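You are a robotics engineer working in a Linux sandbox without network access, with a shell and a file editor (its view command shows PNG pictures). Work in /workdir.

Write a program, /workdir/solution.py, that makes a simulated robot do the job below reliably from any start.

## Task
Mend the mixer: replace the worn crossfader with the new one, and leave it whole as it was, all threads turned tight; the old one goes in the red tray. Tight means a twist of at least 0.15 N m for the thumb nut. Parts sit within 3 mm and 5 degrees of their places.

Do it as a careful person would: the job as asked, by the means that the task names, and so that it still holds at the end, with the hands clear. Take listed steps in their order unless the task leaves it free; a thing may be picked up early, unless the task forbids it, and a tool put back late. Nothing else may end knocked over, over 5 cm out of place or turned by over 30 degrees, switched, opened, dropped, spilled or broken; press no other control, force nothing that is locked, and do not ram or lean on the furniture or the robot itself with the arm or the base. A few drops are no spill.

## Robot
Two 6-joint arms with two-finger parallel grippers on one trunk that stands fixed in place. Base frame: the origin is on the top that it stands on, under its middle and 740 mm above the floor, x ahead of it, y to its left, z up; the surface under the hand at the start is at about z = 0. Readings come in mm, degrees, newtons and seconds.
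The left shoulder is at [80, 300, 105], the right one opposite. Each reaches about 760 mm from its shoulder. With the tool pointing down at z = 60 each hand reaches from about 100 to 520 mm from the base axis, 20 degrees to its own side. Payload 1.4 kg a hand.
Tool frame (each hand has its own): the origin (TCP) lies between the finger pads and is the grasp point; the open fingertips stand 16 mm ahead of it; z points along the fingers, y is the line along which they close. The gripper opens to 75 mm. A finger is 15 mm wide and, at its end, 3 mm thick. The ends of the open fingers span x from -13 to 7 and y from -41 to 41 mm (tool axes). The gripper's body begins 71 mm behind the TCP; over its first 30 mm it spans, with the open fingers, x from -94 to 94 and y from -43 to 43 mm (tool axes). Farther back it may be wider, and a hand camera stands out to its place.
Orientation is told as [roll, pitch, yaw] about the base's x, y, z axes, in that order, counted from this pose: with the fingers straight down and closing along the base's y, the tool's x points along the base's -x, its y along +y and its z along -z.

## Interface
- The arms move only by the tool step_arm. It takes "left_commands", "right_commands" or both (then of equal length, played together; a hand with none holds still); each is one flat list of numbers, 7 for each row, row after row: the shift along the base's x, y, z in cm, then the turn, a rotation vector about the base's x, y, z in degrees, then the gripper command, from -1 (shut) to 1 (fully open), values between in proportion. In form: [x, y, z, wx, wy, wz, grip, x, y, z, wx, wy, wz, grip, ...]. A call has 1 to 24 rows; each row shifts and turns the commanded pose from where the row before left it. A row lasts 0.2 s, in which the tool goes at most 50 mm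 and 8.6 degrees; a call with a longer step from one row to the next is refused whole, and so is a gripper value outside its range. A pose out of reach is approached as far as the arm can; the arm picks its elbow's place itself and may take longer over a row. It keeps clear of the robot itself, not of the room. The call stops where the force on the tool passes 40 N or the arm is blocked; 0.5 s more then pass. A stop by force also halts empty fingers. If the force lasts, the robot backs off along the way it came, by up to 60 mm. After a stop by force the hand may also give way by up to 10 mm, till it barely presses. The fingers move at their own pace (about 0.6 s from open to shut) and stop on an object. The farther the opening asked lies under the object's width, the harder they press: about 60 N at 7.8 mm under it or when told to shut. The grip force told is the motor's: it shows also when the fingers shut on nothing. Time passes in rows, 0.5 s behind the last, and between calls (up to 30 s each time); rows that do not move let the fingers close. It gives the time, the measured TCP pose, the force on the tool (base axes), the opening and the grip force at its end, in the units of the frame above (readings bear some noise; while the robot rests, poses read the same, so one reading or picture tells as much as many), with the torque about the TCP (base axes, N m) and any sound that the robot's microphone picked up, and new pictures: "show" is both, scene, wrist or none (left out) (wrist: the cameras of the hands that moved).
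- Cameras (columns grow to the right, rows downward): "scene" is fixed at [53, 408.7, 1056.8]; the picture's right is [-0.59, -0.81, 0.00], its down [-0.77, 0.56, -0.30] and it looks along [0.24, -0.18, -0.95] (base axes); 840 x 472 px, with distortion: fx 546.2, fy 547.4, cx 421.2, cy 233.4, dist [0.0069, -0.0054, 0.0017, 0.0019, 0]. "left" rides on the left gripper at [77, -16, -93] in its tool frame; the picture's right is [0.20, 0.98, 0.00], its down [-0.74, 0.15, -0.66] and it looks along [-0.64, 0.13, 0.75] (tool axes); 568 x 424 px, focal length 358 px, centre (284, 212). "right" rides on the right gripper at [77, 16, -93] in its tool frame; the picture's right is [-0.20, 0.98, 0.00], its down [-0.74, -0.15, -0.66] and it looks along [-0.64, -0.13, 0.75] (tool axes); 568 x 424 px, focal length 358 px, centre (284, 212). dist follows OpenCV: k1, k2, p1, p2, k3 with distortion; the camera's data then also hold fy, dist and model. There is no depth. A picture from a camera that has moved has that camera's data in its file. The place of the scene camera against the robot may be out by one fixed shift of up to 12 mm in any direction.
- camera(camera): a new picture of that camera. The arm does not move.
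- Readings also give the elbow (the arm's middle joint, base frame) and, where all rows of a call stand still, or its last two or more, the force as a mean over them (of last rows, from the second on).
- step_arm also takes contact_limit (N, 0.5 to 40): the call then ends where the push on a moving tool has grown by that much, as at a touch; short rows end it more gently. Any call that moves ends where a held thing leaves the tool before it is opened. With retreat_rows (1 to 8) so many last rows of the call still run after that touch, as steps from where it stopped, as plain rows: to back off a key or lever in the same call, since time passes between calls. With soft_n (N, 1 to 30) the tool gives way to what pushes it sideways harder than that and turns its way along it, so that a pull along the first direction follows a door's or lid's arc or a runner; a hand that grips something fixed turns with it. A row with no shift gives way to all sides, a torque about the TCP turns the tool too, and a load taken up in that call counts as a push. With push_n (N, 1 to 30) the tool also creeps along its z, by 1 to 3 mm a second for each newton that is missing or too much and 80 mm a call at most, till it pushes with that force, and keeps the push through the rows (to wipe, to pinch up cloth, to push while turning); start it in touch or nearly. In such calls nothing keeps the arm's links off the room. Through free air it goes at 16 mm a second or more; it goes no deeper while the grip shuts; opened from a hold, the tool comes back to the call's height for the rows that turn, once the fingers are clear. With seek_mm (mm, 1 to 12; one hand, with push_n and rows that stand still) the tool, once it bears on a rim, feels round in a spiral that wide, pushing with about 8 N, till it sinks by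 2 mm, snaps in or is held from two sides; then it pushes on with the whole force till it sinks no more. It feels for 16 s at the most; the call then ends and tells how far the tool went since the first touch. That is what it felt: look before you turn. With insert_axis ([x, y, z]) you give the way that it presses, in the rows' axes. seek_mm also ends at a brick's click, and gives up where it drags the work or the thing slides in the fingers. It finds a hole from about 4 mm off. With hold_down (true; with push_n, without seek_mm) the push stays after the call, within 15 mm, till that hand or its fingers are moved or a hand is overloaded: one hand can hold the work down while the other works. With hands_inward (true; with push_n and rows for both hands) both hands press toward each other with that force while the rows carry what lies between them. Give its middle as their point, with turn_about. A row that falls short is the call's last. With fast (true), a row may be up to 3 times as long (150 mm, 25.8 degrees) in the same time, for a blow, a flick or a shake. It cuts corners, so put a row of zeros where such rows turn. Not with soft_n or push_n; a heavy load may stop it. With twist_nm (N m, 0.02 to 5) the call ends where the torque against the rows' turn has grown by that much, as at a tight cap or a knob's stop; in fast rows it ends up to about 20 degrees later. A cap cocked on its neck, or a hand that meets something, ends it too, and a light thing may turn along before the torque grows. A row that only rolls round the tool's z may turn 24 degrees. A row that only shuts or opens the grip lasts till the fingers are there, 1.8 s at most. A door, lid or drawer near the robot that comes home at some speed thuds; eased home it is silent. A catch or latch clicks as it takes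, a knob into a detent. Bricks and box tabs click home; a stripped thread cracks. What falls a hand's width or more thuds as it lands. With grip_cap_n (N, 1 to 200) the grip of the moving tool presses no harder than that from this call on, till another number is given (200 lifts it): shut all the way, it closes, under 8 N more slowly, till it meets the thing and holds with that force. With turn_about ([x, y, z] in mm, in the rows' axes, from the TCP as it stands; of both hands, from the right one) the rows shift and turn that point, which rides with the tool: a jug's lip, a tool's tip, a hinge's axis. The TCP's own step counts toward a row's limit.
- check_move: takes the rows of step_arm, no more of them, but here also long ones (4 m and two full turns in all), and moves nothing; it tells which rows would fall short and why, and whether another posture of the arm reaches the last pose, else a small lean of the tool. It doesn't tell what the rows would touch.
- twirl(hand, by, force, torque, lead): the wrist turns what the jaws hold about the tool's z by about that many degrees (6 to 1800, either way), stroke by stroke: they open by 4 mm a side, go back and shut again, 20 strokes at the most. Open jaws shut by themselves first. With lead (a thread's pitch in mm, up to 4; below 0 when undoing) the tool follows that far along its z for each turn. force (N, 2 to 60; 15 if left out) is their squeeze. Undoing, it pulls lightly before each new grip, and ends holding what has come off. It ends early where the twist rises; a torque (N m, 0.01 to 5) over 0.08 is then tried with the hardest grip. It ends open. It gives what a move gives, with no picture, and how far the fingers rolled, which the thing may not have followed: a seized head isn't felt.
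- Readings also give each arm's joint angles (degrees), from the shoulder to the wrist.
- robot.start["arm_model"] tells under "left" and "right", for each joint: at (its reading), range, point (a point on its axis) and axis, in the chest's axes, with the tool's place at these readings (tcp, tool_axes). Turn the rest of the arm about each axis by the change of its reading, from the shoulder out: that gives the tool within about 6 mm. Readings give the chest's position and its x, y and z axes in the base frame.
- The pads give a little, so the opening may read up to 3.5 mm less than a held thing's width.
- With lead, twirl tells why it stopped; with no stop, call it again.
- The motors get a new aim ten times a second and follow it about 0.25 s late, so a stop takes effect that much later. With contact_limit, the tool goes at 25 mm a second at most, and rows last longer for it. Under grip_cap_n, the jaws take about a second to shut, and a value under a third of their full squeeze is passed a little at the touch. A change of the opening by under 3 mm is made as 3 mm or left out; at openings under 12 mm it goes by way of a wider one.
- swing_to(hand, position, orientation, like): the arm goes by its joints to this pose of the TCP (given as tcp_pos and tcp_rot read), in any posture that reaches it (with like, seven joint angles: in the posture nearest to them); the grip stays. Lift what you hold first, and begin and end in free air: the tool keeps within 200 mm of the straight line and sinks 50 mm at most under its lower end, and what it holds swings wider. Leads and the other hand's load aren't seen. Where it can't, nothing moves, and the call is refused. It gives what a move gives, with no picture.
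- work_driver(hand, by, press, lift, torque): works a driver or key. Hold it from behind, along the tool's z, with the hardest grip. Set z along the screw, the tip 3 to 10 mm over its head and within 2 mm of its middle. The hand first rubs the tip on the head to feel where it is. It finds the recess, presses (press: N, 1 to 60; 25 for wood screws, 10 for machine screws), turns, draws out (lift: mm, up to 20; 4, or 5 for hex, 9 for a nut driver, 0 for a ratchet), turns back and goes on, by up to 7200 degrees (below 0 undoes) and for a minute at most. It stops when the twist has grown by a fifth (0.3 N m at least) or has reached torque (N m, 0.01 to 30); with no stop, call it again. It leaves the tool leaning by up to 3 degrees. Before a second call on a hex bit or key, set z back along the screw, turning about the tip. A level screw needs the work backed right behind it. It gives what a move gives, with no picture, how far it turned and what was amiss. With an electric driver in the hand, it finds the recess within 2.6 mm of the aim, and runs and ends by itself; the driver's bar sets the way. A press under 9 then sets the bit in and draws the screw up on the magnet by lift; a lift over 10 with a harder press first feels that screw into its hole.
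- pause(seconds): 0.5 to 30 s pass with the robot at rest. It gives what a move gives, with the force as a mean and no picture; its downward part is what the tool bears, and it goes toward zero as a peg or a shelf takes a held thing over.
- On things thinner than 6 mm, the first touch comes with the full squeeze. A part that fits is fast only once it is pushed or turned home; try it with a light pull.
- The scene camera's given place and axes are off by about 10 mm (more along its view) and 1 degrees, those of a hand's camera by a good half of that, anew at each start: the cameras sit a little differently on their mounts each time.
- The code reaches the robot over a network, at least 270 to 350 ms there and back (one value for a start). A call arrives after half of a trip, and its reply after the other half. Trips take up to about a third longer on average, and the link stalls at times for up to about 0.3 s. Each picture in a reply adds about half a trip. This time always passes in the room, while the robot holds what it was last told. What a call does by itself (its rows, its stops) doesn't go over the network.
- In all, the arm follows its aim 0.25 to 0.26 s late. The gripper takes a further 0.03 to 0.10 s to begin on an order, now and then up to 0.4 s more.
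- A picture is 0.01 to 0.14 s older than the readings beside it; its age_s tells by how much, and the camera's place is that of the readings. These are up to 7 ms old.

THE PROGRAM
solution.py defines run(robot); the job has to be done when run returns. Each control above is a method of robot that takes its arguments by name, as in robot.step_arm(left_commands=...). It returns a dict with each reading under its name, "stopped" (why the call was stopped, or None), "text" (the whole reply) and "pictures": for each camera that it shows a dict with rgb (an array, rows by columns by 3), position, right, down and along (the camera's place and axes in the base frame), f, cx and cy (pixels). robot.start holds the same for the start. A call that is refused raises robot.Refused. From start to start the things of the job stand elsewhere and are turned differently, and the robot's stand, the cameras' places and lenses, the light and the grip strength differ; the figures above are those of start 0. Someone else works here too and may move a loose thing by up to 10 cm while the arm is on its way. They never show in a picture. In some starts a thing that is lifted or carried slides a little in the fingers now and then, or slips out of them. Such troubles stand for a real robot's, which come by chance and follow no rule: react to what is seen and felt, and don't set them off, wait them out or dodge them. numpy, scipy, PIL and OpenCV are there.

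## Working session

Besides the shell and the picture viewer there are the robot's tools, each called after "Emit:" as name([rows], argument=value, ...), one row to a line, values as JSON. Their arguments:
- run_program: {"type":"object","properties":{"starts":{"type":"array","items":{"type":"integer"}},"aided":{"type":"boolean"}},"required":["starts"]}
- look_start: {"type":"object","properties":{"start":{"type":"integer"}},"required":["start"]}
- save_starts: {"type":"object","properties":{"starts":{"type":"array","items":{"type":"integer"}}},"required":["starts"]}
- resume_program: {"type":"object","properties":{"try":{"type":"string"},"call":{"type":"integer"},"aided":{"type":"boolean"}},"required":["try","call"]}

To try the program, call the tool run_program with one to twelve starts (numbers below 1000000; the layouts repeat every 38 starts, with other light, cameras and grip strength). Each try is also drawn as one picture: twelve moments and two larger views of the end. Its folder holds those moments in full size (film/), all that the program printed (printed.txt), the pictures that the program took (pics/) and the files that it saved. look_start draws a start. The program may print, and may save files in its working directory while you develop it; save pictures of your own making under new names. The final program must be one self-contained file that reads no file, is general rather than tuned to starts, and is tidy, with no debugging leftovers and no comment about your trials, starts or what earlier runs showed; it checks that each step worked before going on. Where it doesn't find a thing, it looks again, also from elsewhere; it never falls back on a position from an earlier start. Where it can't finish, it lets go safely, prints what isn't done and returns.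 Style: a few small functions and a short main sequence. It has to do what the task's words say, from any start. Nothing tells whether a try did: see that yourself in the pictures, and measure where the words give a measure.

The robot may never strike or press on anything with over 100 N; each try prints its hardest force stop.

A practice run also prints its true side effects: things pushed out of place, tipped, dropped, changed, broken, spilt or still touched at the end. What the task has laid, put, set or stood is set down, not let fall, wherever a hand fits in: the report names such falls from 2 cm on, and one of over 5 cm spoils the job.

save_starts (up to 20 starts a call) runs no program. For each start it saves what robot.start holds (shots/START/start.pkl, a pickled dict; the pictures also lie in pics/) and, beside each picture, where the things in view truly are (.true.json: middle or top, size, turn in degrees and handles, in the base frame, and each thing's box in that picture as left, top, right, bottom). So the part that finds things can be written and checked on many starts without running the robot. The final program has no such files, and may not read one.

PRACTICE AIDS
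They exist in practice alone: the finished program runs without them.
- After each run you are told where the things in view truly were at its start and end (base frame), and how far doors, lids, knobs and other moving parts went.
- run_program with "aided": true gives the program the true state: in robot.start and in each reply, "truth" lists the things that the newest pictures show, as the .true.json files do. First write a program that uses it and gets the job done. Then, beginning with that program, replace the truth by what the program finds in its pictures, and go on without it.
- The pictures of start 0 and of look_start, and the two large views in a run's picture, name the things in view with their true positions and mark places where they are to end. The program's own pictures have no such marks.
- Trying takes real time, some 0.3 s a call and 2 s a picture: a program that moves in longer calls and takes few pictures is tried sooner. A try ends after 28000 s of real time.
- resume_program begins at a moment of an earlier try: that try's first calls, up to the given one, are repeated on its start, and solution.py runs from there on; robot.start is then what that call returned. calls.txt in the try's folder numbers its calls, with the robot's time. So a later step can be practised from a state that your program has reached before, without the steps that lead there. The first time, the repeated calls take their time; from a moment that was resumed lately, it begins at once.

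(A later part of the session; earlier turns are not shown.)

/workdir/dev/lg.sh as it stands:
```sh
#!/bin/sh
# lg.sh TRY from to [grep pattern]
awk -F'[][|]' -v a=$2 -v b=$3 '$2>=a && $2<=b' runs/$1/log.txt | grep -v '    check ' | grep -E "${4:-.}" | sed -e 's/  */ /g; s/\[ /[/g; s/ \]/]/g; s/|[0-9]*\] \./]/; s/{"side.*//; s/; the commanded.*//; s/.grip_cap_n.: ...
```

```bash
cd /workdir && cat src/40_arm.py src/50_things.py
```

```text
# ---------------------------------------------------------------- the arms

SHOULDER, UPPER_ARM, FOREARM, WRIST_LINK, HAND = (20, 0, 105), 264, 252.2, 75, (44, 0, 164)
SHAKE = np.array([-0.5, 0.5, -0.5, 1, -1, -1])
STILL = np.zeros(6)
FELL_SHORT = "a pose is out of reach"


class Arm:
    """An arm's reach, readings and moves. A posture lists its joints' angles from the base out."""

    def __init__(self, robot, side):
        self.robot, self.side, self.reply, self.opening, self.sounds = robot, side, robot.start, 75, ""
        foot = np.add(robot.start["arm_model"][side]["point"][0], robot.start["chest position"])
        self.base = pose(*foot[:2])
        self.inward = -np.sign(foot[1])
        swing = sorted((173 * self.inward, -148 * self.inward))
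        self.limits = np.array([swing, (-88, 118), (10, 161), (-74, 101.5), (-88, 88), (-118, 118)]).T
        self.mount = inv(self.tool) @ camera_pose(robot.start["pictures"][side])
        self.aim, self.droop, self.residue, self.hitch = self.tool, STILL, STILL, None

    def read(self, name):
        return self.reply[f"{self.side}_{name}"]

    @property
    def tool(self):
        return pose(*self.read("tcp_pos"), *self.read("tcp_rot")) @ DOWN

    def tool_at(self, posture):
        swing, shoulder, elbow, wrist, sway, roll = posture
        return (self.base @ pose(yaw=swing) @ pose(*SHOULDER, pitch=shoulder) @ pose(z=UPPER_ARM, pitch=elbow)
                @ pose(z=FOREARM, pitch=wrist) @ pose(z=WRIST_LINK, roll=sway) @ pose(yaw=roll) @ pose(*HAND))

    def posture(self, tools):
        wrists = inv(self.base) @ np.asarray(tools) @ inv(pose(*HAND))
        x, y, z = np.moveaxis(wrists[..., :3, 3], -1, 0)
        swing = np.arctan2(y, x)
        cos, sin = np.cos(swing)[..., None], np.sin(swing)[..., None]
        outward = cos * wrists[..., 0, :3] + sin * wrists[..., 1, :3]
        across = cos * wrists[..., 1, :3] - sin * wrists[..., 0, :3]
        pitch = np.arctan2(outward[..., 2], wrists[..., 2, 2]) % (2 * np.pi)
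        far = np.hypot(x, y) - SHOULDER[0] - WRIST_LINK * np.sin(pitch)
        high = z - SHOULDER[2] - WRIST_LINK * np.cos(pitch)
        elbow = np.arccos(np.clip((far ** 2 + high ** 2 - UPPER_ARM ** 2 - FOREARM ** 2) / (2 * UPPER_ARM * FOREARM), -1, 1))
        shoulder = np.arctan2(far, high) - np.arctan2(FOREARM * np.sin(elbow), UPPER_ARM + FOREARM * np.cos(elbow))
        sway, roll = np.arcsin(np.clip(-across[..., 2], -1, 1)), np.arctan2(across[..., 0], across[..., 1])
        return np.degrees(np.stack([swing, shoulder, elbow, pitch - shoulder - elbow, sway, roll], -1))

    def slack(self, tools):
        """How many degrees the joints have to spare at these poses; below 0 they are out of reach."""
        posture = self.posture(tools)
        return np.minimum(posture - self.limits[0], self.limits[1] - posture).min(-1)

    def commands(self, steps):
        rows = [np.r_[step[:3] / 10, step[3:], self.opening / 37.5 - 1] for step in steps]
        return {f"{self.side}_commands": np.ravel(rows).tolist()}

    def reaches(self, path, onward=()):
        """Whether the rest of the robot lets the arm follow a path and go on through a few more poses."""
        picks = np.unique(np.linspace(0, len(path) - 1, 24 - len(onward)).round().astype(int))
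        steps = steps_along([self.tool, *np.array(path)[picks], *onward])
        try:
            return "would meet" not in self.robot.check_move(**self.commands(steps))["text"]
        except self.robot.Refused:
            return True

    def play(self, steps, look=False, **options):
        """Runs steps of shift and turn; tells whether they ran to their end.

        Rows count in tenths of a mm and of a degree, so what rounding leaves over is carried on.
        """
        sums = self.residue + np.cumsum(steps, 0)
        steps, self.residue = np.diff(sums.round(1), axis=0, prepend=0), sums[-1] - sums[-1].round(1)
        for first in range(0, len(steps), 24):
            part, show = steps[first:first + 24], "wrist" if look and first + 24 >= len(steps) else "none"
            try:
                self.reply = self.robot.step_arm(**self.commands(part), show=show, **options)
            except self.robot.Refused as refusal:
                raise Trouble(f"a move was refused ({refusal})")
            self.sounds += str(self.reply.get("heard"))
            self.hitch = self.reply["stopped"] or ("out of reach" in self.reply["text"] and FELL_SHORT)
            self.aim = self.tool if self.hitch else reduce(stepped, part, self.aim)
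            if self.hitch:
                return False
        return True

    def run(self, steps, look=False, **options):
        if not self.play(steps, look, **options):
            raise Trouble(self.hitch)

    def relax(self, lower=0):
        """Takes the aim back to where the tool is, or a little lower, so that it hardly presses."""
        self.play(split(step_between(self.aim, pose(z=-lower) @ stepped(self.tool, self.droop)), 8))

    def free_joints(self):
        """Takes a joint that is stuck at its end off it, by one small turn about the fingertips."""
        if self.slack(self.aim) < 0.5:
            turns = 5 * np.r_[np.eye(6)[3:], -np.eye(6)[3:]]
            self.play([max(turns, key=lambda turn: self.slack(stepped(self.aim, turn)))])

    def aims(self, postures):
        return [self.tool_at(posture) for posture in np.clip(postures, self.limits[0] + 0.5, self.limits[1] - 0.5)]

    def follow(self, path, look=False, settle=False, pace=35):
        """Moves through poses; settle ends with a fading shake, which takes the joints' friction out."""
        postures = self.posture(path) + self.posture(self.aim) - self.posture(self.tool)
        steps = [row for step in steps_along([self.aim, *self.aims(postures)]) for row in split(step, pace)]
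        if settle:
            shares = np.r_[0, np.linspace(1, 0, 9) * (-1) ** np.arange(9)]
            steps += steps_along(self.aims(postures[-1] + np.outer(shares, SHAKE)))
        self.run(steps + [STILL] * look, look)
        if settle:
            self.droop = step_between(self.tool, self.aim)

    def rise(self, height, pace=6):
        """Moves the aim up or down; tells how far the tool followed."""
        before = self.tool[2, 3]
        self.run(split(np.r_[0, 0, height, 0, 0, 0], pace))
        return self.tool[2, 3] - before

    def set_opening(self, opening, **options):
        self.opening = min(opening, 75)
        self.play([STILL], **options)

    def swept(self, start, goal):
        """The poses on the way from one pose to another when all joints turn evenly."""
        first, last = self.posture([start, goal])
        count = int(np.abs(last - first).max() / 5) + 2
        return [self.tool_at(posture) for posture in np.linspace(first, last, count)[1:]]

    def bearing(self, point):
        x, y, _ = apply(inv(self.base), point)
        return np.degrees(np.arctan2(y, x)), np.hypot(x, y)

    def lookout(self, swing, radius=120):
        """A high pose near the arm's foot, with the camera looking outward."""
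        return self.base @ pose(yaw=np.clip(swing, *self.limits[:, 0] * 0.95)) @ pose(radius, 0, 150) @ DOWN

    def scan(self, swings):
        """The views from lookouts at these swings toward the other arm."""
        views = []
        for swing in swings:
            self.follow(self.swept(self.tool, self.lookout(swing * self.inward)), look=True)
            views.append(self.view())
        return views

    def view(self):
        if self.side not in self.reply["pictures"]:
            self.play([STILL], look=True)
        hand = fingers(self.read("finger_gap")) + PALM
        return View(self.reply["pictures"][self.side], self.tool @ self.mount, [(hand, self.tool)])

    def calibrate(self, views):
        """Corrects the camera's mount by the open fingers, which stand out in the mean of these views."""
        mean = View({**self.robot.start["pictures"][self.side], "rgb": np.mean([v.rgb for v in views], 0)}, self.mount)
        trials = [fit(mean, fingers(75), pose(4 * k, 0, -5 * k), (5, 5, 5, 0.3, 0.3, 0.3), search=30) for k in (-1, 0, 1)]
        self.mount = inv(max(trials, key=lambda trial: trial[1])[0]) @ self.mount
        for view in views:
            view.camera = view.hand[0][1] @ self.mount


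def split(step, pace):
    count = int(max(norm(step[:3]) / pace, norm(step[3:]) / 8)) + 1
    return [step / count] * count


# ---------------------------------------------------------------- the things of the job

UPRIGHT = pose()
HALF_TURNS, ANY_TURN = (0, 180), range(0, 360, 15)


@dataclass
class Grip:
    """A pose of the hand on a thing, whose cost grows when it has failed. stroke is how far it turns a nut.

    The fingers come on with some play, and the width that they then find may be off by the leeway.
    """
    pose: np.ndarray
    width: float
    lean: float
    cost: float = 0
    stroke: float = 0
    play: float = 18
    leeway: float = 2.5

    @property
    def opening(self):
        return self.width + self.play


def grips(tips, yaws, width, leans=(0, 10, -10, 20, -20, 30, -30), frame=UPRIGHT, cants=(0,)):
    """Grips with the fingertips at a point, leaning about the line along which they close or canted across it."""
    return [Grip(frame @ pose(*tips, cant, 0, yaw) @ pose(pitch=lean) @ pose(z=16) @ DOWN, width, abs(lean) + 3 * abs(cant))
            for yaw in yaws for lean in leans for cant in cants]


def rolled(size, angle, endwise=False):
    """The pose in which a box meets the ground when it is rolled about its length, or else tipped toward its end."""
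    turn = pose(pitch=angle) if endwise else pose(roll=-angle)
    return pose(z=np.abs(turn[2, :3]) @ size / 2) @ turn @ pose(z=-size[2] / 2)


def on_end(place):
    return abs(place[2, 0]) > 0.75


def stands(place):
    return place[2, 2] > 0.75


class Thing:
    """Something on the bench. Its frame lies in the middle of its foot.

    turns are those that leave it looking the same, rests the ways it can lie, and from a roll of short
    it drops upright. seat is its place in the mixer, and entry the height over the seat at which it
    hangs just clear. body is its look in the fingers' shadow and closeup its look on the mat, in views
    of these tones, which have weights. slip tells how far it may be off in a grip, along and about the tool's axes.
    A part is lost from when it has fallen or is missed till it is held again.
    """
    shape = body = closeup = tint = seat = place = None
    grips = side_grips = rescue_grips = ()
    turns, rests, tones, lost = HALF_TURNS, [UPRIGHT], dict(plain=1), False
    short, entry, sag, raised, least_score = 18, 0, 0, 0, 0.6
    slip = (2, 0.1, 0.5, 0.05, 1, 0.05)

    def __init__(self, name, size, **traits):
        self.name, self.size = name, np.array(size, float)
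        vars(self).update(traits)

    @property
    def small(self):
        """Whether the thing is too small for one picture to tell its distance well."""
        return self.size.max() < 40

    @property
    def level(self):
        return apply(self.place, self.points)[:, 2].min()

    @property
    def middle(self):
        return apply(self.place, (0, 0, self.size[2] / 2))

    @property
    def rest(self):
        """The way of lying that is nearest to the thing's pose."""
        return max(self.rests, key=lambda rest: rest[2, :3] @ self.place[2, :3])

    @property
    def likely_rests(self):
        """Only a fall puts a part on its end."""
        return [rest for rest in self.rests if not on_end(rest) or self.lost or rest is self.rest]

    @property
    def askew(self):
        return angle_between(self.rest[2, :3], self.place[2, :3]) > 11

    @property
    def levelled(self):
        """The thing's place on the mat, without the errors in its tilt and height."""
        return pose(*self.middle[:2], yaw=heading(self.place @ inv(self.rest))) @ self.rest

    def grips_at(self, place):
        return self.grips if stands(place) else self.side_grips

    def patch(self, rest):
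        """The middle and the extent of what shows in the thing's tint when it rests that way."""
        return apply(rest, (0, 0, self.size[2] / 2)), np.abs(rest[:3, :3]) @ self.size

    @property
    def points(self):
        xs, ys = (np.linspace(-length / 2, length / 2, int(length / 30) + 2) for length in self.size[:2])
        return np.array([(x, y, z) for x in xs for y in ys for z in (0, self.size[2])])

    def distance(self, points):
        return outside(points, self.place, self.size)


def outside(points, place, size):
    """How far points lie outside a box that stands at a place."""
    beyond = np.abs(apply(inv(place @ pose(z=size[2] / 2)), points)) - np.divide(size, 2)
    return norm(np.maximum(beyond, 0), axis=-1) + np.minimum(beyond.max(-1), 0)


def small_part(name, size, shape, **traits):
    """A part that is rolled back upright in steps. Out of a tight place it is fetched from any side."""
    rests = [rolled(size, roll) for roll in (0, 90, 180)] + [rolled(size, 90, endwise=True)] * (size[0] > size[1])
    ways, rescues, corners = [], [], np.concatenate([face[0] for face in shape.faces])
    for rest in rests[1:]:
        ways += grips((0, 0, 5), HALF_TURNS if on_end(rest) else (90, 270), 0, (0, 18, -18, 36), inv(rest))
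    for rest in rests:
        rescues += grips((0, 0, 8), ANY_TURN, 0, (0, 20, -20), inv(rest), (0, 18, -18))
    ways, rescues = ([replace(grip, width=np.ptp(corners @ grip.pose[:3, 1]), play=play, leeway=15) for grip in group]
                     for group, play in ((ways, 18), (rescues, 10)))
    return Thing(name, size, shape=shape, rests=rests, side_grips=ways, rescue_grips=rescues, **traits)


def cap(name, colour, seat):
    ways = grips((0, 0, 5), (0, 180), 13.5) + grips((0, 0, 5), (90, 270), 23.4)
    body, stripe = block(0, 0, 0.3, 17.8, 23.4, 13.4, colour), face(oblong(0, 0, 18.1, 21.5, 2.5), WHITE)
    return small_part(name, (24, 14, 18), shape=body + stripe, body=body, tint=colour,
                      tones=dict(plain=1, lifted=1, hues=0.7), grips=ways, seat=seat, entry=14)


def nut(name, seat):
    ways = [replace(grip, stroke=stroke, cost=cost) for stroke, cost in ((135, 0), (75, 25)) for grip in grips((0, 0, 6), ANY_TURN, 23.4)]
    return small_part(name, (24, 24, 16), shape=nut_shape(), closeup=loose_nut_shape(), tint=BLACK,
                      tones=dict(lifted=1, hues=0.8), grips=ways, seat=seat, entry=19, turns=ANY_TURN)


def crossfader(name, colour, tint):
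    """Upright it is gripped across its width, on its side by its lever or across its height."""
    size = (84, 20, 22)
    rests = [UPRIGHT, rolled(size, 90)]
    lying = inv(rests[1])
    ways = grips((0, 19.5, 7.5), [90], 7.8, [30], lying)
    for x, yaw in ((17, 0), (-17, 180)):
        ways += grips((x, 0, 5), [yaw], 21.4, frame=lying)
        ways += grips((x, 0, 10), [yaw], 23.5, range(-24, 25, 8), lying, (14, -14, 19, -19, 24, -24))
    return Thing(name, size, shape=fader_shape(colour), tint=tint, tones=dict(plain=1, hues=1), rests=rests, short=16,
                 grips=grips((0, 0, 9), HALF_TURNS, 19.1), side_grips=ways, seat=pose(0, -107, 35), entry=16,
                 slip=(2, 0.1, 2, 0.05, 2, 0.05))


def red_tray():
    return Thing("red tray", (150, 110, 25), shape=tray_shape(), tint=RED)


class Mixer(Thing):
    """The case with the parts that sit on it."""

    def __init__(self):
        super().__init__("mixer", (220, 300, 81), tint=SILVER, turns=[0], least_score=0.25, case=case_shape())
        ribs = grips((-94.3, 9, 6), (90, 270), 11.6) + grips((94.3, 9, 6), (90, 270), 11.6)
        self.plate = Thing("face plate", (218, 147, 20), shape=plate_shape(), tint=SILVER, grips=ribs, turns=[0],
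                           seat=pose(0, -75, 58), entry=23, sag=10, least_score=0.25, slip=(2, 0.5, 2, 1.5, 4, 1))
        self.caps = [cap("left cap", BLACK, pose(-36, -38, 63)), cap("right cap", BLACK, pose(36, -38, 63)),
                     cap("red cap", RED, pose(0, -107, 63, yaw=90))]
        self.nuts = [nut("left nut", pose(-85, -122, 61)), nut("right nut", pose(85, -122, 61))]
        self.fader = crossfader("worn crossfader", BEIGE, SILVER)
        self.parts = [self.fader, self.plate, *self.nuts, *self.caps]

    @property
    def shape(self):
        hidden = self.parts[:1] if self.plate in self.parts else []
        return self.case + total(part.shape.at(pose(z=part.raised) @ part.seat) for part in self.parts if part not in hidden)

    def patch(self, rest):
        return self.plate.patch(self.plate.seat @ pose(z=-7))

    def distance(self, points):
        boxes = ((0, (220, 300, 61)), (-75, (200, 125, 81)), (82, (120, 110, 76)))
        return np.min([outside(points, self.place @ pose(y=y), size) for y, size in boxes], 0)

    def off_fittings(self, points):
        """How near points in the mixer's frame come to the ribs, knobs, levers, studs and parts on its top."""
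        boxes = [(part.seat, part.size if part in self.parts else (7, 7, 14)) for part in self.caps + self.nuts]
        for side in (-1, 1):
            boxes += [(pose(side * 94.3, -47.4, 61), (11, 64, 17)), (pose(side * 52, 82, 60), (15, 108, 16))]
        return min(outside(points, place, size).min() for place, size in boxes)


# ---------------------------------------------------------------- finding things

def merit(view, shape, place, others, shine):
    """How well a shape's pixels have the right tints, each tint counting for itself; less where few of them show.

    shine tells how much it counts where a black face looks light.
    """
    colours, _, owner = render(view, [(shape.shaded(place, 0), place), *view.hand, *others])
    colours, (red, blue, green, light, dark) = colours[owner == 0], view.tints[:, owner == 0]
    wanted = np.r_[tints_of(colours) & colours.any(1), [~colours.any(1)]]
    right = [red, blue, green, np.maximum(light, 0.6 * dark), np.maximum(dark, shine * light), ~green]
    counts = wanted.sum(1)
    shares = (wanted * right).sum(1) / np.sqrt(counts + 20)
    return shares.sum() / (counts / np.sqrt(counts + 20) + 0.1).sum() * min(len(colours) / 3000, 1) ** 0.15


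def blankness(view, thing, place):
    """1 where a thing's faces are blank in the picture, less where a stripe, slot or hole shows that the pose does not explain."""
    colours, _, owner = render(view, [((thing.closeup or thing.shape).shaded(place), place), *view.hand])
    flat = (owner == 0) & (relief(colours[..., 1] + 300.0 * owner, 7) == 0)
    return max(1 - 3 * (relief(view.lifted.rgb.mean(-1), 3)[flat] > 25).sum() / (flat.sum() + 50), 0.5)


def isolation(view, thing, place, others):
    """1 where a small part explains a patch of its tint that nothing else does, and all around it looks as it should."""
    _, nearness, owner = render(view, [(thing.shape, place), *view.hand])
    own, votes, no_mat = owner == 0, view.votes(thing.tint, others, beside=False), view.votes(MAT, others) < 0
    new = (votes > 0) & (render(view, others)[1] < 1.1 * nearness)
    ring = (relief(own.astype(np.uint8), 15) > relief(own.astype(np.uint8), 5)) & ~own & (votes != 0)
    alike = (norm(view.lifted.rgb - np.median(view.lifted.rgb[own], 0), axis=-1) < 30) & ~view.tints[TINTS.index(MAT)]
    return min(new[own].mean() / 0.6, 1) * max(1 - 2.5 * ((alike | no_mat)[ring].sum() + 10) / (ring.sum() + 10), 0)


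def flips(thing, rest):
    """The turns that change the look of a thing that rests this way, but not the patch it covers."""
    return [0] if 180 in thing.turns and abs(rest[2, 2]) > 0.9 else HALF_TURNS


def sightings(view, votes, thing, middle, radius):
    """The poses at which a patch of the thing's size gets the most votes, with their scores."""
    for rest in thing.likely_rests:
        centre, extent = thing.patch(rest)
        cell = max(extent[:2].min() / 20, radius / 200)
        inner = (extent[:2] / cell / 2).round().astype(int) * 2 + 1
        outer = inner + 2 * (inner.min() // 4 + 1)
        peaks = []
        for yaw in range(0, 180, 6):
            corner = pose(*middle[:2], middle[2] + centre[2], yaw=yaw) @ pose(-radius, -radius)
            grid = view.overhead(votes, corner, cell, int(2 * radius / cell))
            inside, around = (cv2.boxFilter(grid, -1, box.tolist(), None, (-1, -1), False, cv2.BORDER_CONSTANT) for box in (inner, outer))
            scores = inside / inner.prod() - 0.5 * (around - inside) / (outer.prod() - inner.prod())
            for _ in range(3):
                _, score, _, spot = cv2.minMaxLoc(scores)
                peaks.append((score, corner @ pose(*np.multiply(spot, cell))))
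                cv2.circle(scores, spot, int(inner.max()), -1, -1)
        kept = []
        for score, place in sorted(peaks, key=lambda peak: -peak[0]):
            known = [norm((place - k)[:2, 3]) < 0.6 * extent.max() and abs(place[0, :2] @ k[0, :2]) > 0.7 for k in kept]
            if score > thing.least_score and len(kept) < 4 and not any(known):
                kept.append(place)
                yield from ((score, place @ pose(yaw=flip) @ pose(*-centre) @ rest) for flip in flips(thing, rest))


def measure(view, thing, guess, doubt, others, search, centre=UPRIGHT):
    """The pose of a thing near a guess, and how sure it is (0 to 1).

    doubt tells how far the guess may be off at a centre on the thing: across, up, in tilt and in turn.
    A picture hardly tells the roll of a slim thing, so that is kept.
    """
    guess, shape = guess @ centre, (thing.closeup or thing.shape).at(inv(centre))
    (across, up, tilt, turn), upright = doubt, np.abs(guess[2, :3])
    tilt = np.where([np.delete(thing.size, k).max() < 40 for k in range(3)], 0.1, tilt)
    spread = np.r_[across + (up - across) * upright, tilt + (turn - tilt) * upright]
    trials = []
    for tone, weight in thing.tones.items():
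        place, quality = fit(getattr(view, tone), shape, guess, spread, view.hand + others, search)
        trials.append((place @ inv(centre), weight * quality * merit(view, shape, place, others, 0.75 if thing.small else 0.4)))
    return max(trials, key=lambda trial: trial[1])


def home_in(view, thing, place, others):
    """Measures a thing from a rough guess; gives its pose and a score, which is 0 if it is not there."""
    doubt, least = (20, 15, 15, 7) if thing.lost else (20, 7, 1.5, 7), 0.5 if thing.lost and not thing.small else 0.3
    stages = [(view.coarse, 14, 0.1), (view.coarse, 6, 0.2)] if thing.size.max() > 100 else []
    for image, search, needed in stages + [(view, 24, 0.15), (view, 8, least)]:
        place, score = measure(image, thing, place, doubt, [] if thing.lost else others, search)
        if score < needed:
            return place, 0
    return place, score


def old_guesses(views, thing):
    """Poses, each with a view, for a thing that is where it was or has just tipped over."""
    spot = pose(z=thing.level) @ thing.levelled @ inv(thing.rest)
    tipped = [spot @ pose(yaw=flip) @ rest for rest in thing.likely_rests for flip in flips(thing, rest) if flip or rest is not thing.rest]
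    return [(place, view) for view in views for place in [thing.place, *tipped]]


def new_guesses(views, thing, others):
    """Poses, each with a view, from patches of a thing's tint. A lost part may also lie on the mixer."""
    middles, radius, found = [(250, 0, 0)], 600, []
    if thing.place is not None:
        middles = [np.r_[thing.middle[:2], level] for level in ((0, 60) if thing.lost else [thing.level])]
        radius = 450 if thing.lost else 130 + thing.size.max() / 2
    for view in views:
        votes = view.votes(thing.tint, others, beside=not thing.lost)
        found += [(score, place, view) for middle in middles for score, place in sightings(view, votes, thing, middle, radius)]
    yield from (entry[1:] for entry in sorted(found, key=lambda entry: -entry[0])[:60 if thing.lost else 40])


def likelihood(view, thing, place):
    """How much a pose counts: less in the scene camera, far from where the thing was, or lying another way."""
    weight = (1 if view.hand else 0.6) * (blankness(view, thing, place) if len(thing.rests) > 1 else 1)
    if thing.place is None:
        return weight
    near = thing.lost or norm((place - thing.place)[:2, 3]) < 25 + thing.size.max()
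    habit = 0.02 if not thing.small else 0.1 if thing.lost else 0.18
    return weight * (1 if near else 0.6) * (1 - habit * (1 - place[:3, 2] @ thing.place[:3, 2]))


def find(views, thing, others=(), needed=lambda place: 0):
    """The pose at which a thing is most surely seen in these views, with the score needed there; or None."""
    others, best = list(others), (0, None)
    for guesses in ([] if thing.place is None else old_guesses(views, thing), new_guesses(views, thing, others)):
        for guess, view in guesses:
            place, score = home_in(view, thing, guess, others)
            if score > best[0] and thing.lost and thing.small:
                score *= isolation(view, thing, place, others)
            if score > best[0] and score > needed(place):
                best = max(best, (score * likelihood(view, thing, place), place), key=lambda trial: trial[0])
        if best[0] > (0.42 if thing.small else 0.55):
            break
    return best[1]
```

```bash
cd /workdir && ls runs | tail -14; ls runs/043_start151 | head; W=170 sh dev/lg.sh 043_start151 240 300 | head -90
```

```text
042_start7
042_start8
043_start105
043_start107
043_start108
043_start114
043_start115
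043_start116
043_start120
043_start122
043_start133
043_start136
043_start151
043_start99
calls.txt
ck00.pkl
ck01.pkl
ck02.pkl
ck03.pkl
ck04.pkl
ck05.pkl
ck06.pkl
ck07.pkl
ck08.pkl
[241|481] plan red cap w13.5 lean20 to [480. -340. 0.] roll -14->-51
[243] r 24 d [106.7 303.2 83.] [9.4 -19.1 24.] -> [445.9 -136. 158.2] [-0.4 -22.4 38.1] gap 32.0 F [1.7 0.8 0.7] Tz -0.06 
[244] r 7 d [0.9 1.5 1.3] [-0.1 -0.7 -0.6] -> [447.4 -136.1 157.6] [-0.7 -22.6 37.8] gap 32.0 F [4.2 1.8 2.2] Tz 0.0 PIC 
[244|499] track red cap True q=0.75 moved [-6.5 -6.2 -3. 0.2 0.5 0.] miss [-0. -2.6 -86.3]
[245] r 14 d [-12.5 -12. -43.5] [-0. 0.5 -0.] -> [434.2 -147.8 113.7] [-0.2 -22. 37.6] gap 32.0 F [0.4 0.4 0.] Tz 0.02 PIC 
[245|503] track red cap True q=0.64 moved [-1.1 -1.1 0.2 -0. 0. -0.1] miss [12. 8. -42.3]
[246] r 12 d [7.1 4.4 -22.4] [-0. -0.1 -0.1] -> [441.3 -144. 93.2] [-0.4 -22.6 37.6] gap 32.0 F [-0.5 0.1 0.1] Tz -0.03 PIC 
[246|507] track red cap True q=0.58 moved [-0.5 -0.9 -0.2 0. 0. -0.1] miss [4.4 3.3 -22.]
[247] r 11 d [-0.5 -0.4 -2.2] [-0.1 0.4 -0.1] -> [441. -144.3 91.] [-0.3 -22.1 37.4] gap 32.0 F [-1.3 -0.5 -1.4] Tz -0.03 PIC 
[247|510] track red cap True q=0.58 moved [-0. 0.4 -0.1 -0.1 -0. -0.] miss [4.7 4. -19.9]
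[248] r 1 d [0. 0. 0.] [0. 0. 0.] -> [442.9 -146. 91.] [-1. -22.1 37.4] gap 13.2 F [-1.5 -0.1 0.3] Tz -0.01 {cap200} 
[249] r 1 d [0. 0. 8.] [0. 0. 0.] -> [442.8 -146.2 91.5] [-1. -22.1 37.4] gap 13.2 F [-3.2 -0.8 -4.8] Tz 0.02 
[250] r 1 d [0. 0. 8.] [0. 0. 0.] -> [443.2 -145.6 92.1] [-0.7 -21.3 37.4] gap 13.2 F [-2.5 -1.1 -8.1] Tz 0.03 
[251] r 1 d [0. 0. 8.] [0.2 -0.6 -0.1] -> [443.6 -145.7 92.4] [-0.6 -20.7 37.4] gap 13.2 F [-4. -1.3 -10.2] Tz 0.04 
[252] r 1 d [0. 0. 8.] [0.4 -1. -0.1] -> [443.4 -145.5 93.3] [-0.6 -20.6 37.4] gap 13.2 F [2.6 0.5 -10.5] Tz 0.04 
[253] r 1 d [0. 0. 8.] [0.5 -1. -0.1] -> [443.3 -145.6 94.] [-0.7 -20.7 37.4] gap 13.2 F [5.5 2.1 -11.8] Tz 0.03 
[254] r 1 d [0. 0. 8.] [0.5 -1. -0.1] -> [442.9 -145.8 96.] [-0.8 -21.1 37.5] gap 13.2 F [4.3 1.1 -15.2] Tz 0.03 
[255] r 1 d [0. 0. 8.] [0.4 -0.7 -0.2] -> [442.1 -146.5 99.8] [-0.8 -21.1 37.3] gap 13.2 F [0.2 0.6 -17.8] Tz 0.06 
[256] r 1 d [0. 0. 8.] [0.4 -0.8 0.1] -> [447.5 -143.2 154.8] [-2.4 -28.3 38.3] gap 13.2 F [0.3 0.9 0.] Tz 0.02 HEARD pop 
[257|520] plan red cap w13.5 lean20 to [480. -340. 0.] roll -15->-51
[259] r 23 d [29.1 -197.7 -83.5] [-3.4 7.9 7.5] -> [471.3 -341.7 71.8] [0.9 -19.5 44.2] gap 13.2 F [0.3 0.6 -0.6] Tz -0.05 PIC 
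[259|528] inspect red cap q=0.31 moved [0.3 0.3 0.1 -0. 0. 0.]
[260] r 12 d [4.7 -2.1 -33.6] [-0.3 -1. 0.5] -> [473.7 -344.4 36.2] [0.3 -19.7 44.8] gap 13.2 F [-0.5 0.3 -0.1] Tz 0.01 
[261] r 1 d [0. 0. -5.] [0. 0. 0.] -> [476.1 -343.9 35.5] [-0.2 -20. 45.] gap 13.2 F [2.7 -0.7 0.8] Tz 0.0 
[262] r 1 d [0. 0. -5.] [0.1 0.5 0.] -> [475.7 -343.2 29.2] [0.2 -19.7 45.] gap 13.2 F [-5.4 0.6 -0.6] Tz 0.02 
[263] r 1 d [0. 0. -5.] [0.1 0. -0.2] -> [476.2 -344.3 26.7] [0.2 -19.7 44.9] gap 13.2 F [0.8 0.6 2.2] Tz 0.0 
[264] r 1 d [0. 0. -5.] [0. 0.1 0.] -> [476.3 -343.8 26.5] [0.2 -19.7 44.9] gap 13.2 F [0.3 -0.8 5.7] Tz 0.03 
[265] r 1 d [2.6 0.6 7.3] [-0.3 -0.7 0.3] -> [476.4 -343.5 26.9] [0.2 -19.8 44.9] gap 13.2 F [-2.1 0.5 -1.2] Tz 0.02 
[266] r 1 d [0. 0. 0.] [0. 0. 0.] -> [478.4 -343.5 26.3] [-0.3 -20.1 45.1] gap 31.0 F [-0.6 0. -0.6] Tz 0.02 
[267] r 6 d [0.2 0. 50.] [0. 0. 0.] -> [477.5 -343.1 70.2] [0.4 -19.6 44.9] gap 31.0 F [0.4 0.4 -1.] Tz 0.02 PIC 
[267|540] find red cap 1 (array([481. , -335.1, 3.8]), -134, np.float64(1.0))
[267|540] locate red cap at [481. -335.1 3.8] up [-0. 0. 1.] hd -134 truth []
[269|540] STEP 4 unscrew left nut 
[271|540] plan left nut w23.4 lean20 to [460. -460. 0.] roll -71->70
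[273] r 21 d [29.4 138.5 66.2] [-0.8 -2.7 37.3] -> [512.7 -204. 140.8] [-3.5 -21.8 83.7] gap 41.2 F [-0.4 -0.2 0.] Tz 0.03 PIC 
[273|555] track left nut True q=0.59 moved [4.2 -8.8 -2.3 -1. -0.1 -0.] miss [0.7 -3.6 -72.9]
[274] r 13 d [-2.8 -17.5 -28.4] [-1.3 1.5 -0.2] -> [504.1 -222.3 112.4] [-0.9 -20. 82.5] gap 41.2 F [-1.4 0. -0.5] Tz 0.01 PIC 
[274|558] track left nut True q=0.53 moved [-0.5 0.7 -0.6 -0.2 -0.3 0.2] miss [8.9 15.3 -45.2]
[275] r 13 d [7.3 10. -24.2] [0. -1.4 0.4] -> [510.8 -212.4 87.3] [-2.4 -20.2 83.3] gap 41.2 F [-1.4 0.1 -0.3] Tz 0.01 PIC 
[275|562] track left nut True q=0.47 moved [-1. 1.4 0.6 -0.1 -0.2 0.1] miss [1.1 6.9 -19.4]
[276] r 11 d [-0.4 1.5 1.6] [-0.1 -0.3 0.1] -> [510.3 -210.8 90.6] [-2.6 -20.1 83.5] gap 41.2 F [-1.8 -0.4 -0.2] Tz 0.0 PIC 
[276|566] track left nut True q=0.47 moved [-0.2 -0.3 -0.2 0. 0.1 0.1] miss [1.5 5. -22.9]
[278] r 24 d [-26.5 4.9 78.3] [-3.9 1.6 -101.8] -> [485.4 -206.3 167.3] [-0.5 -16.8 -18.5] gap 41.2 F [3.3 0.4 1.2] Tz 0.02 
[279] r 19 d [23.6 4.5 -50.4] [0.5 -5. -33.3] -> [507.6 -201.5 116.8] [2.1 -21.4 -52.9] gap 41.2 F [-0.3 0.9 0.2] Tz -0.02 PIC 
[279|577] track left nut True q=0.68 moved [6.7 15.8 1. 0.6 -0.4 -0.1] miss [10.8 11.5 -48.1]
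[280] r 12 d [2.6 19.7 -13.2] [0.4 -0.4 -0.2] -> [511.3 -182.2 106.5] [3. -21.4 -53.5] gap 41.2 F [-0.3 -0.4 0.6] Tz -0.05 PIC 
[280|580] track left nut True q=0.70 moved [-0.6 0.3 -0.2 0. 0. -0.1] miss [6.5 -7.6 -37.9]
[281] r 12 d [2.1 -3.5 -17.1] [-0.1 0.3 -0.] -> [513. -185.1 87.4] [2.4 -21.3 -53.2] gap 41.2 F [-2.1 -0.6 -1.] Tz 0.05 PIC 
[281|584] track left nut True q=0.69 moved [-0.7 -0.1 -0.2 -0.1 0.2 -0.] miss [4. -4.8 -19.]
[282] r 11 d [-0.3 -0.6 1.9] [0.1 -0.1 -0.] -> [513.2 -186.1 88.2] [2.6 -21.3 -53.5] gap 41.2 F [-0.2 -0.3 -0.6] Tz 0.0 PIC 
[282|587] track left nut True q=0.69 moved [-0.1 -0.6 -0.1 0. 0. -0.1] miss [3.8 -4.4 -19.9]
[283] r 19 d [-1.5 -25. 0.9] [-6.8 -0.2 134.9] -> [514.1 -213.8 88.1] [-3.7 -18.9 83.3] gap 21.1 F [-2.9 -0.3 1.1] Tz -0.08 {cap200} 
[284] r 19 d [1.5 25. -0.5] [6.8 0.2 -134.9] -> [512.6 -186.6 91.] [3.1 -21.2 -53.3] gap 40.9 F [-4. -1. -0.9] Tz 0.05 
[285] r 19 d [-1.5 -25. 0.8] [-6.8 -0.2 134.9] -> [514.2 -210.9 90.9] [-3.8 -19.9 83.5] gap 22.1 F [-5.4 -1. 0.7] Tz -0.07 {cap200} 
[286] r 19 d [1.5 25. -0.5] [6.8 0.2 -134.9] -> [512.7 -187.3 91.6] [2.9 -21.5 -53.3] gap 40.9 F [-4.8 -1. -2.7] Tz 0.03 
[287] r 19 d [-1.5 -25. 0.9] [-6.8 -0.2 134.9] -> [514.2 -213.3 91.3] [-3.5 -19.5 83.2] gap 20.5 F [-5.3 -0.2 0.2] Tz -0.09 {cap200} 
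[287|612] PRINT Trouble: the fingers lost the left nut.
[288] r 1 d [2.5 -2.2 1.5] [-0.7 -0.5 -0.5] -> [514.5 -213.8 91.7] [-3.6 -19.5 83.2] gap 20.5 F [0.3 0.6 -0.3] Tz -0.04 
[290] r 1 d [0. 0. 0.] [0. 0. 0.] -> [514.3 -213.5 91.8] [-3.6 -19.5 83.1] gap 41.2 F [-0.4 0.6 0.2] Tz -0.02 
[291] r 5 d [-0.2 0. 44.9] [0. 0. 0.] -> [513.7 -213.7 139.3] [-4. -19.6 83.3] gap 41.2 F [-2.5 -0.8 -1.4] Tz -0.01 PIC 
[293|617] plan left nut w23.4 lean30 to [120. 100. 0.] roll -73->-91
[295] r 17 d [1.3 15.1 9.9] [11.1 -0.3 1.6] -> [514.8 -198.2 143.7] [-2. -30.4 83.7] gap 41.2 F [-0.4 -0.7 0.4] Tz 0.02 PIC 
[295|628] track left nut True q=0.66 moved [-3.3 -18.1 -1.4 -0.6 0.5 0.] miss [-1.1 -10.4 -75.6]
[296] r 14 d [-4.7 -30.5 -34.2] [-0.4 -0.3 -0.3] -> [510.2 -228.4 113.9] [-2.9 -30.1 84.] gap 41.2 F [0. -0.1 -0.2] Tz 0.03 PIC 
[296|632] track left nut True q=0.51 moved [-1.4 0.4 -1.3 -0.1 -0.2 0.] miss [2. 20.2 -47.2]
[297] r 13 d [0.1 12.3 -27.3] [-0.1 0.2 0.] -> [510.7 -216.3 85.5] [-2.6 -30.1 83.5] gap 41.2 F [0.2 -0.4 -0.2] Tz 0.05 PIC 
[297|636] track left nut True q=0.40 moved [-0.7 0.6 1. -0.3 -0.1 -0.1] miss [0.9 8.7 -17.8]
[298] r 11 d [-1.1 1. 2.1] [-0.3 -0.1 0.2] -> [509.5 -215. 86.7] [-2.4 -29.7 83.6] gap 41.2 F [0.7 0.9 -1.1] Tz 0.01 PIC 
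[298|639] track left nut True q=0.40 moved [0.2 0.6 -0.1 -0.1 -0. 0.2] miss [2.2 8. -19.1]
[300] r 24 d [-27.6 7.5 69.9] [-20.2 6.7 -97.5] -> [481.5 -209.2 155.9] [-5.7 -16.9 -13.6] gap 41.2 F [-1.8 -0.1 -0.5] Tz 0.01 
```

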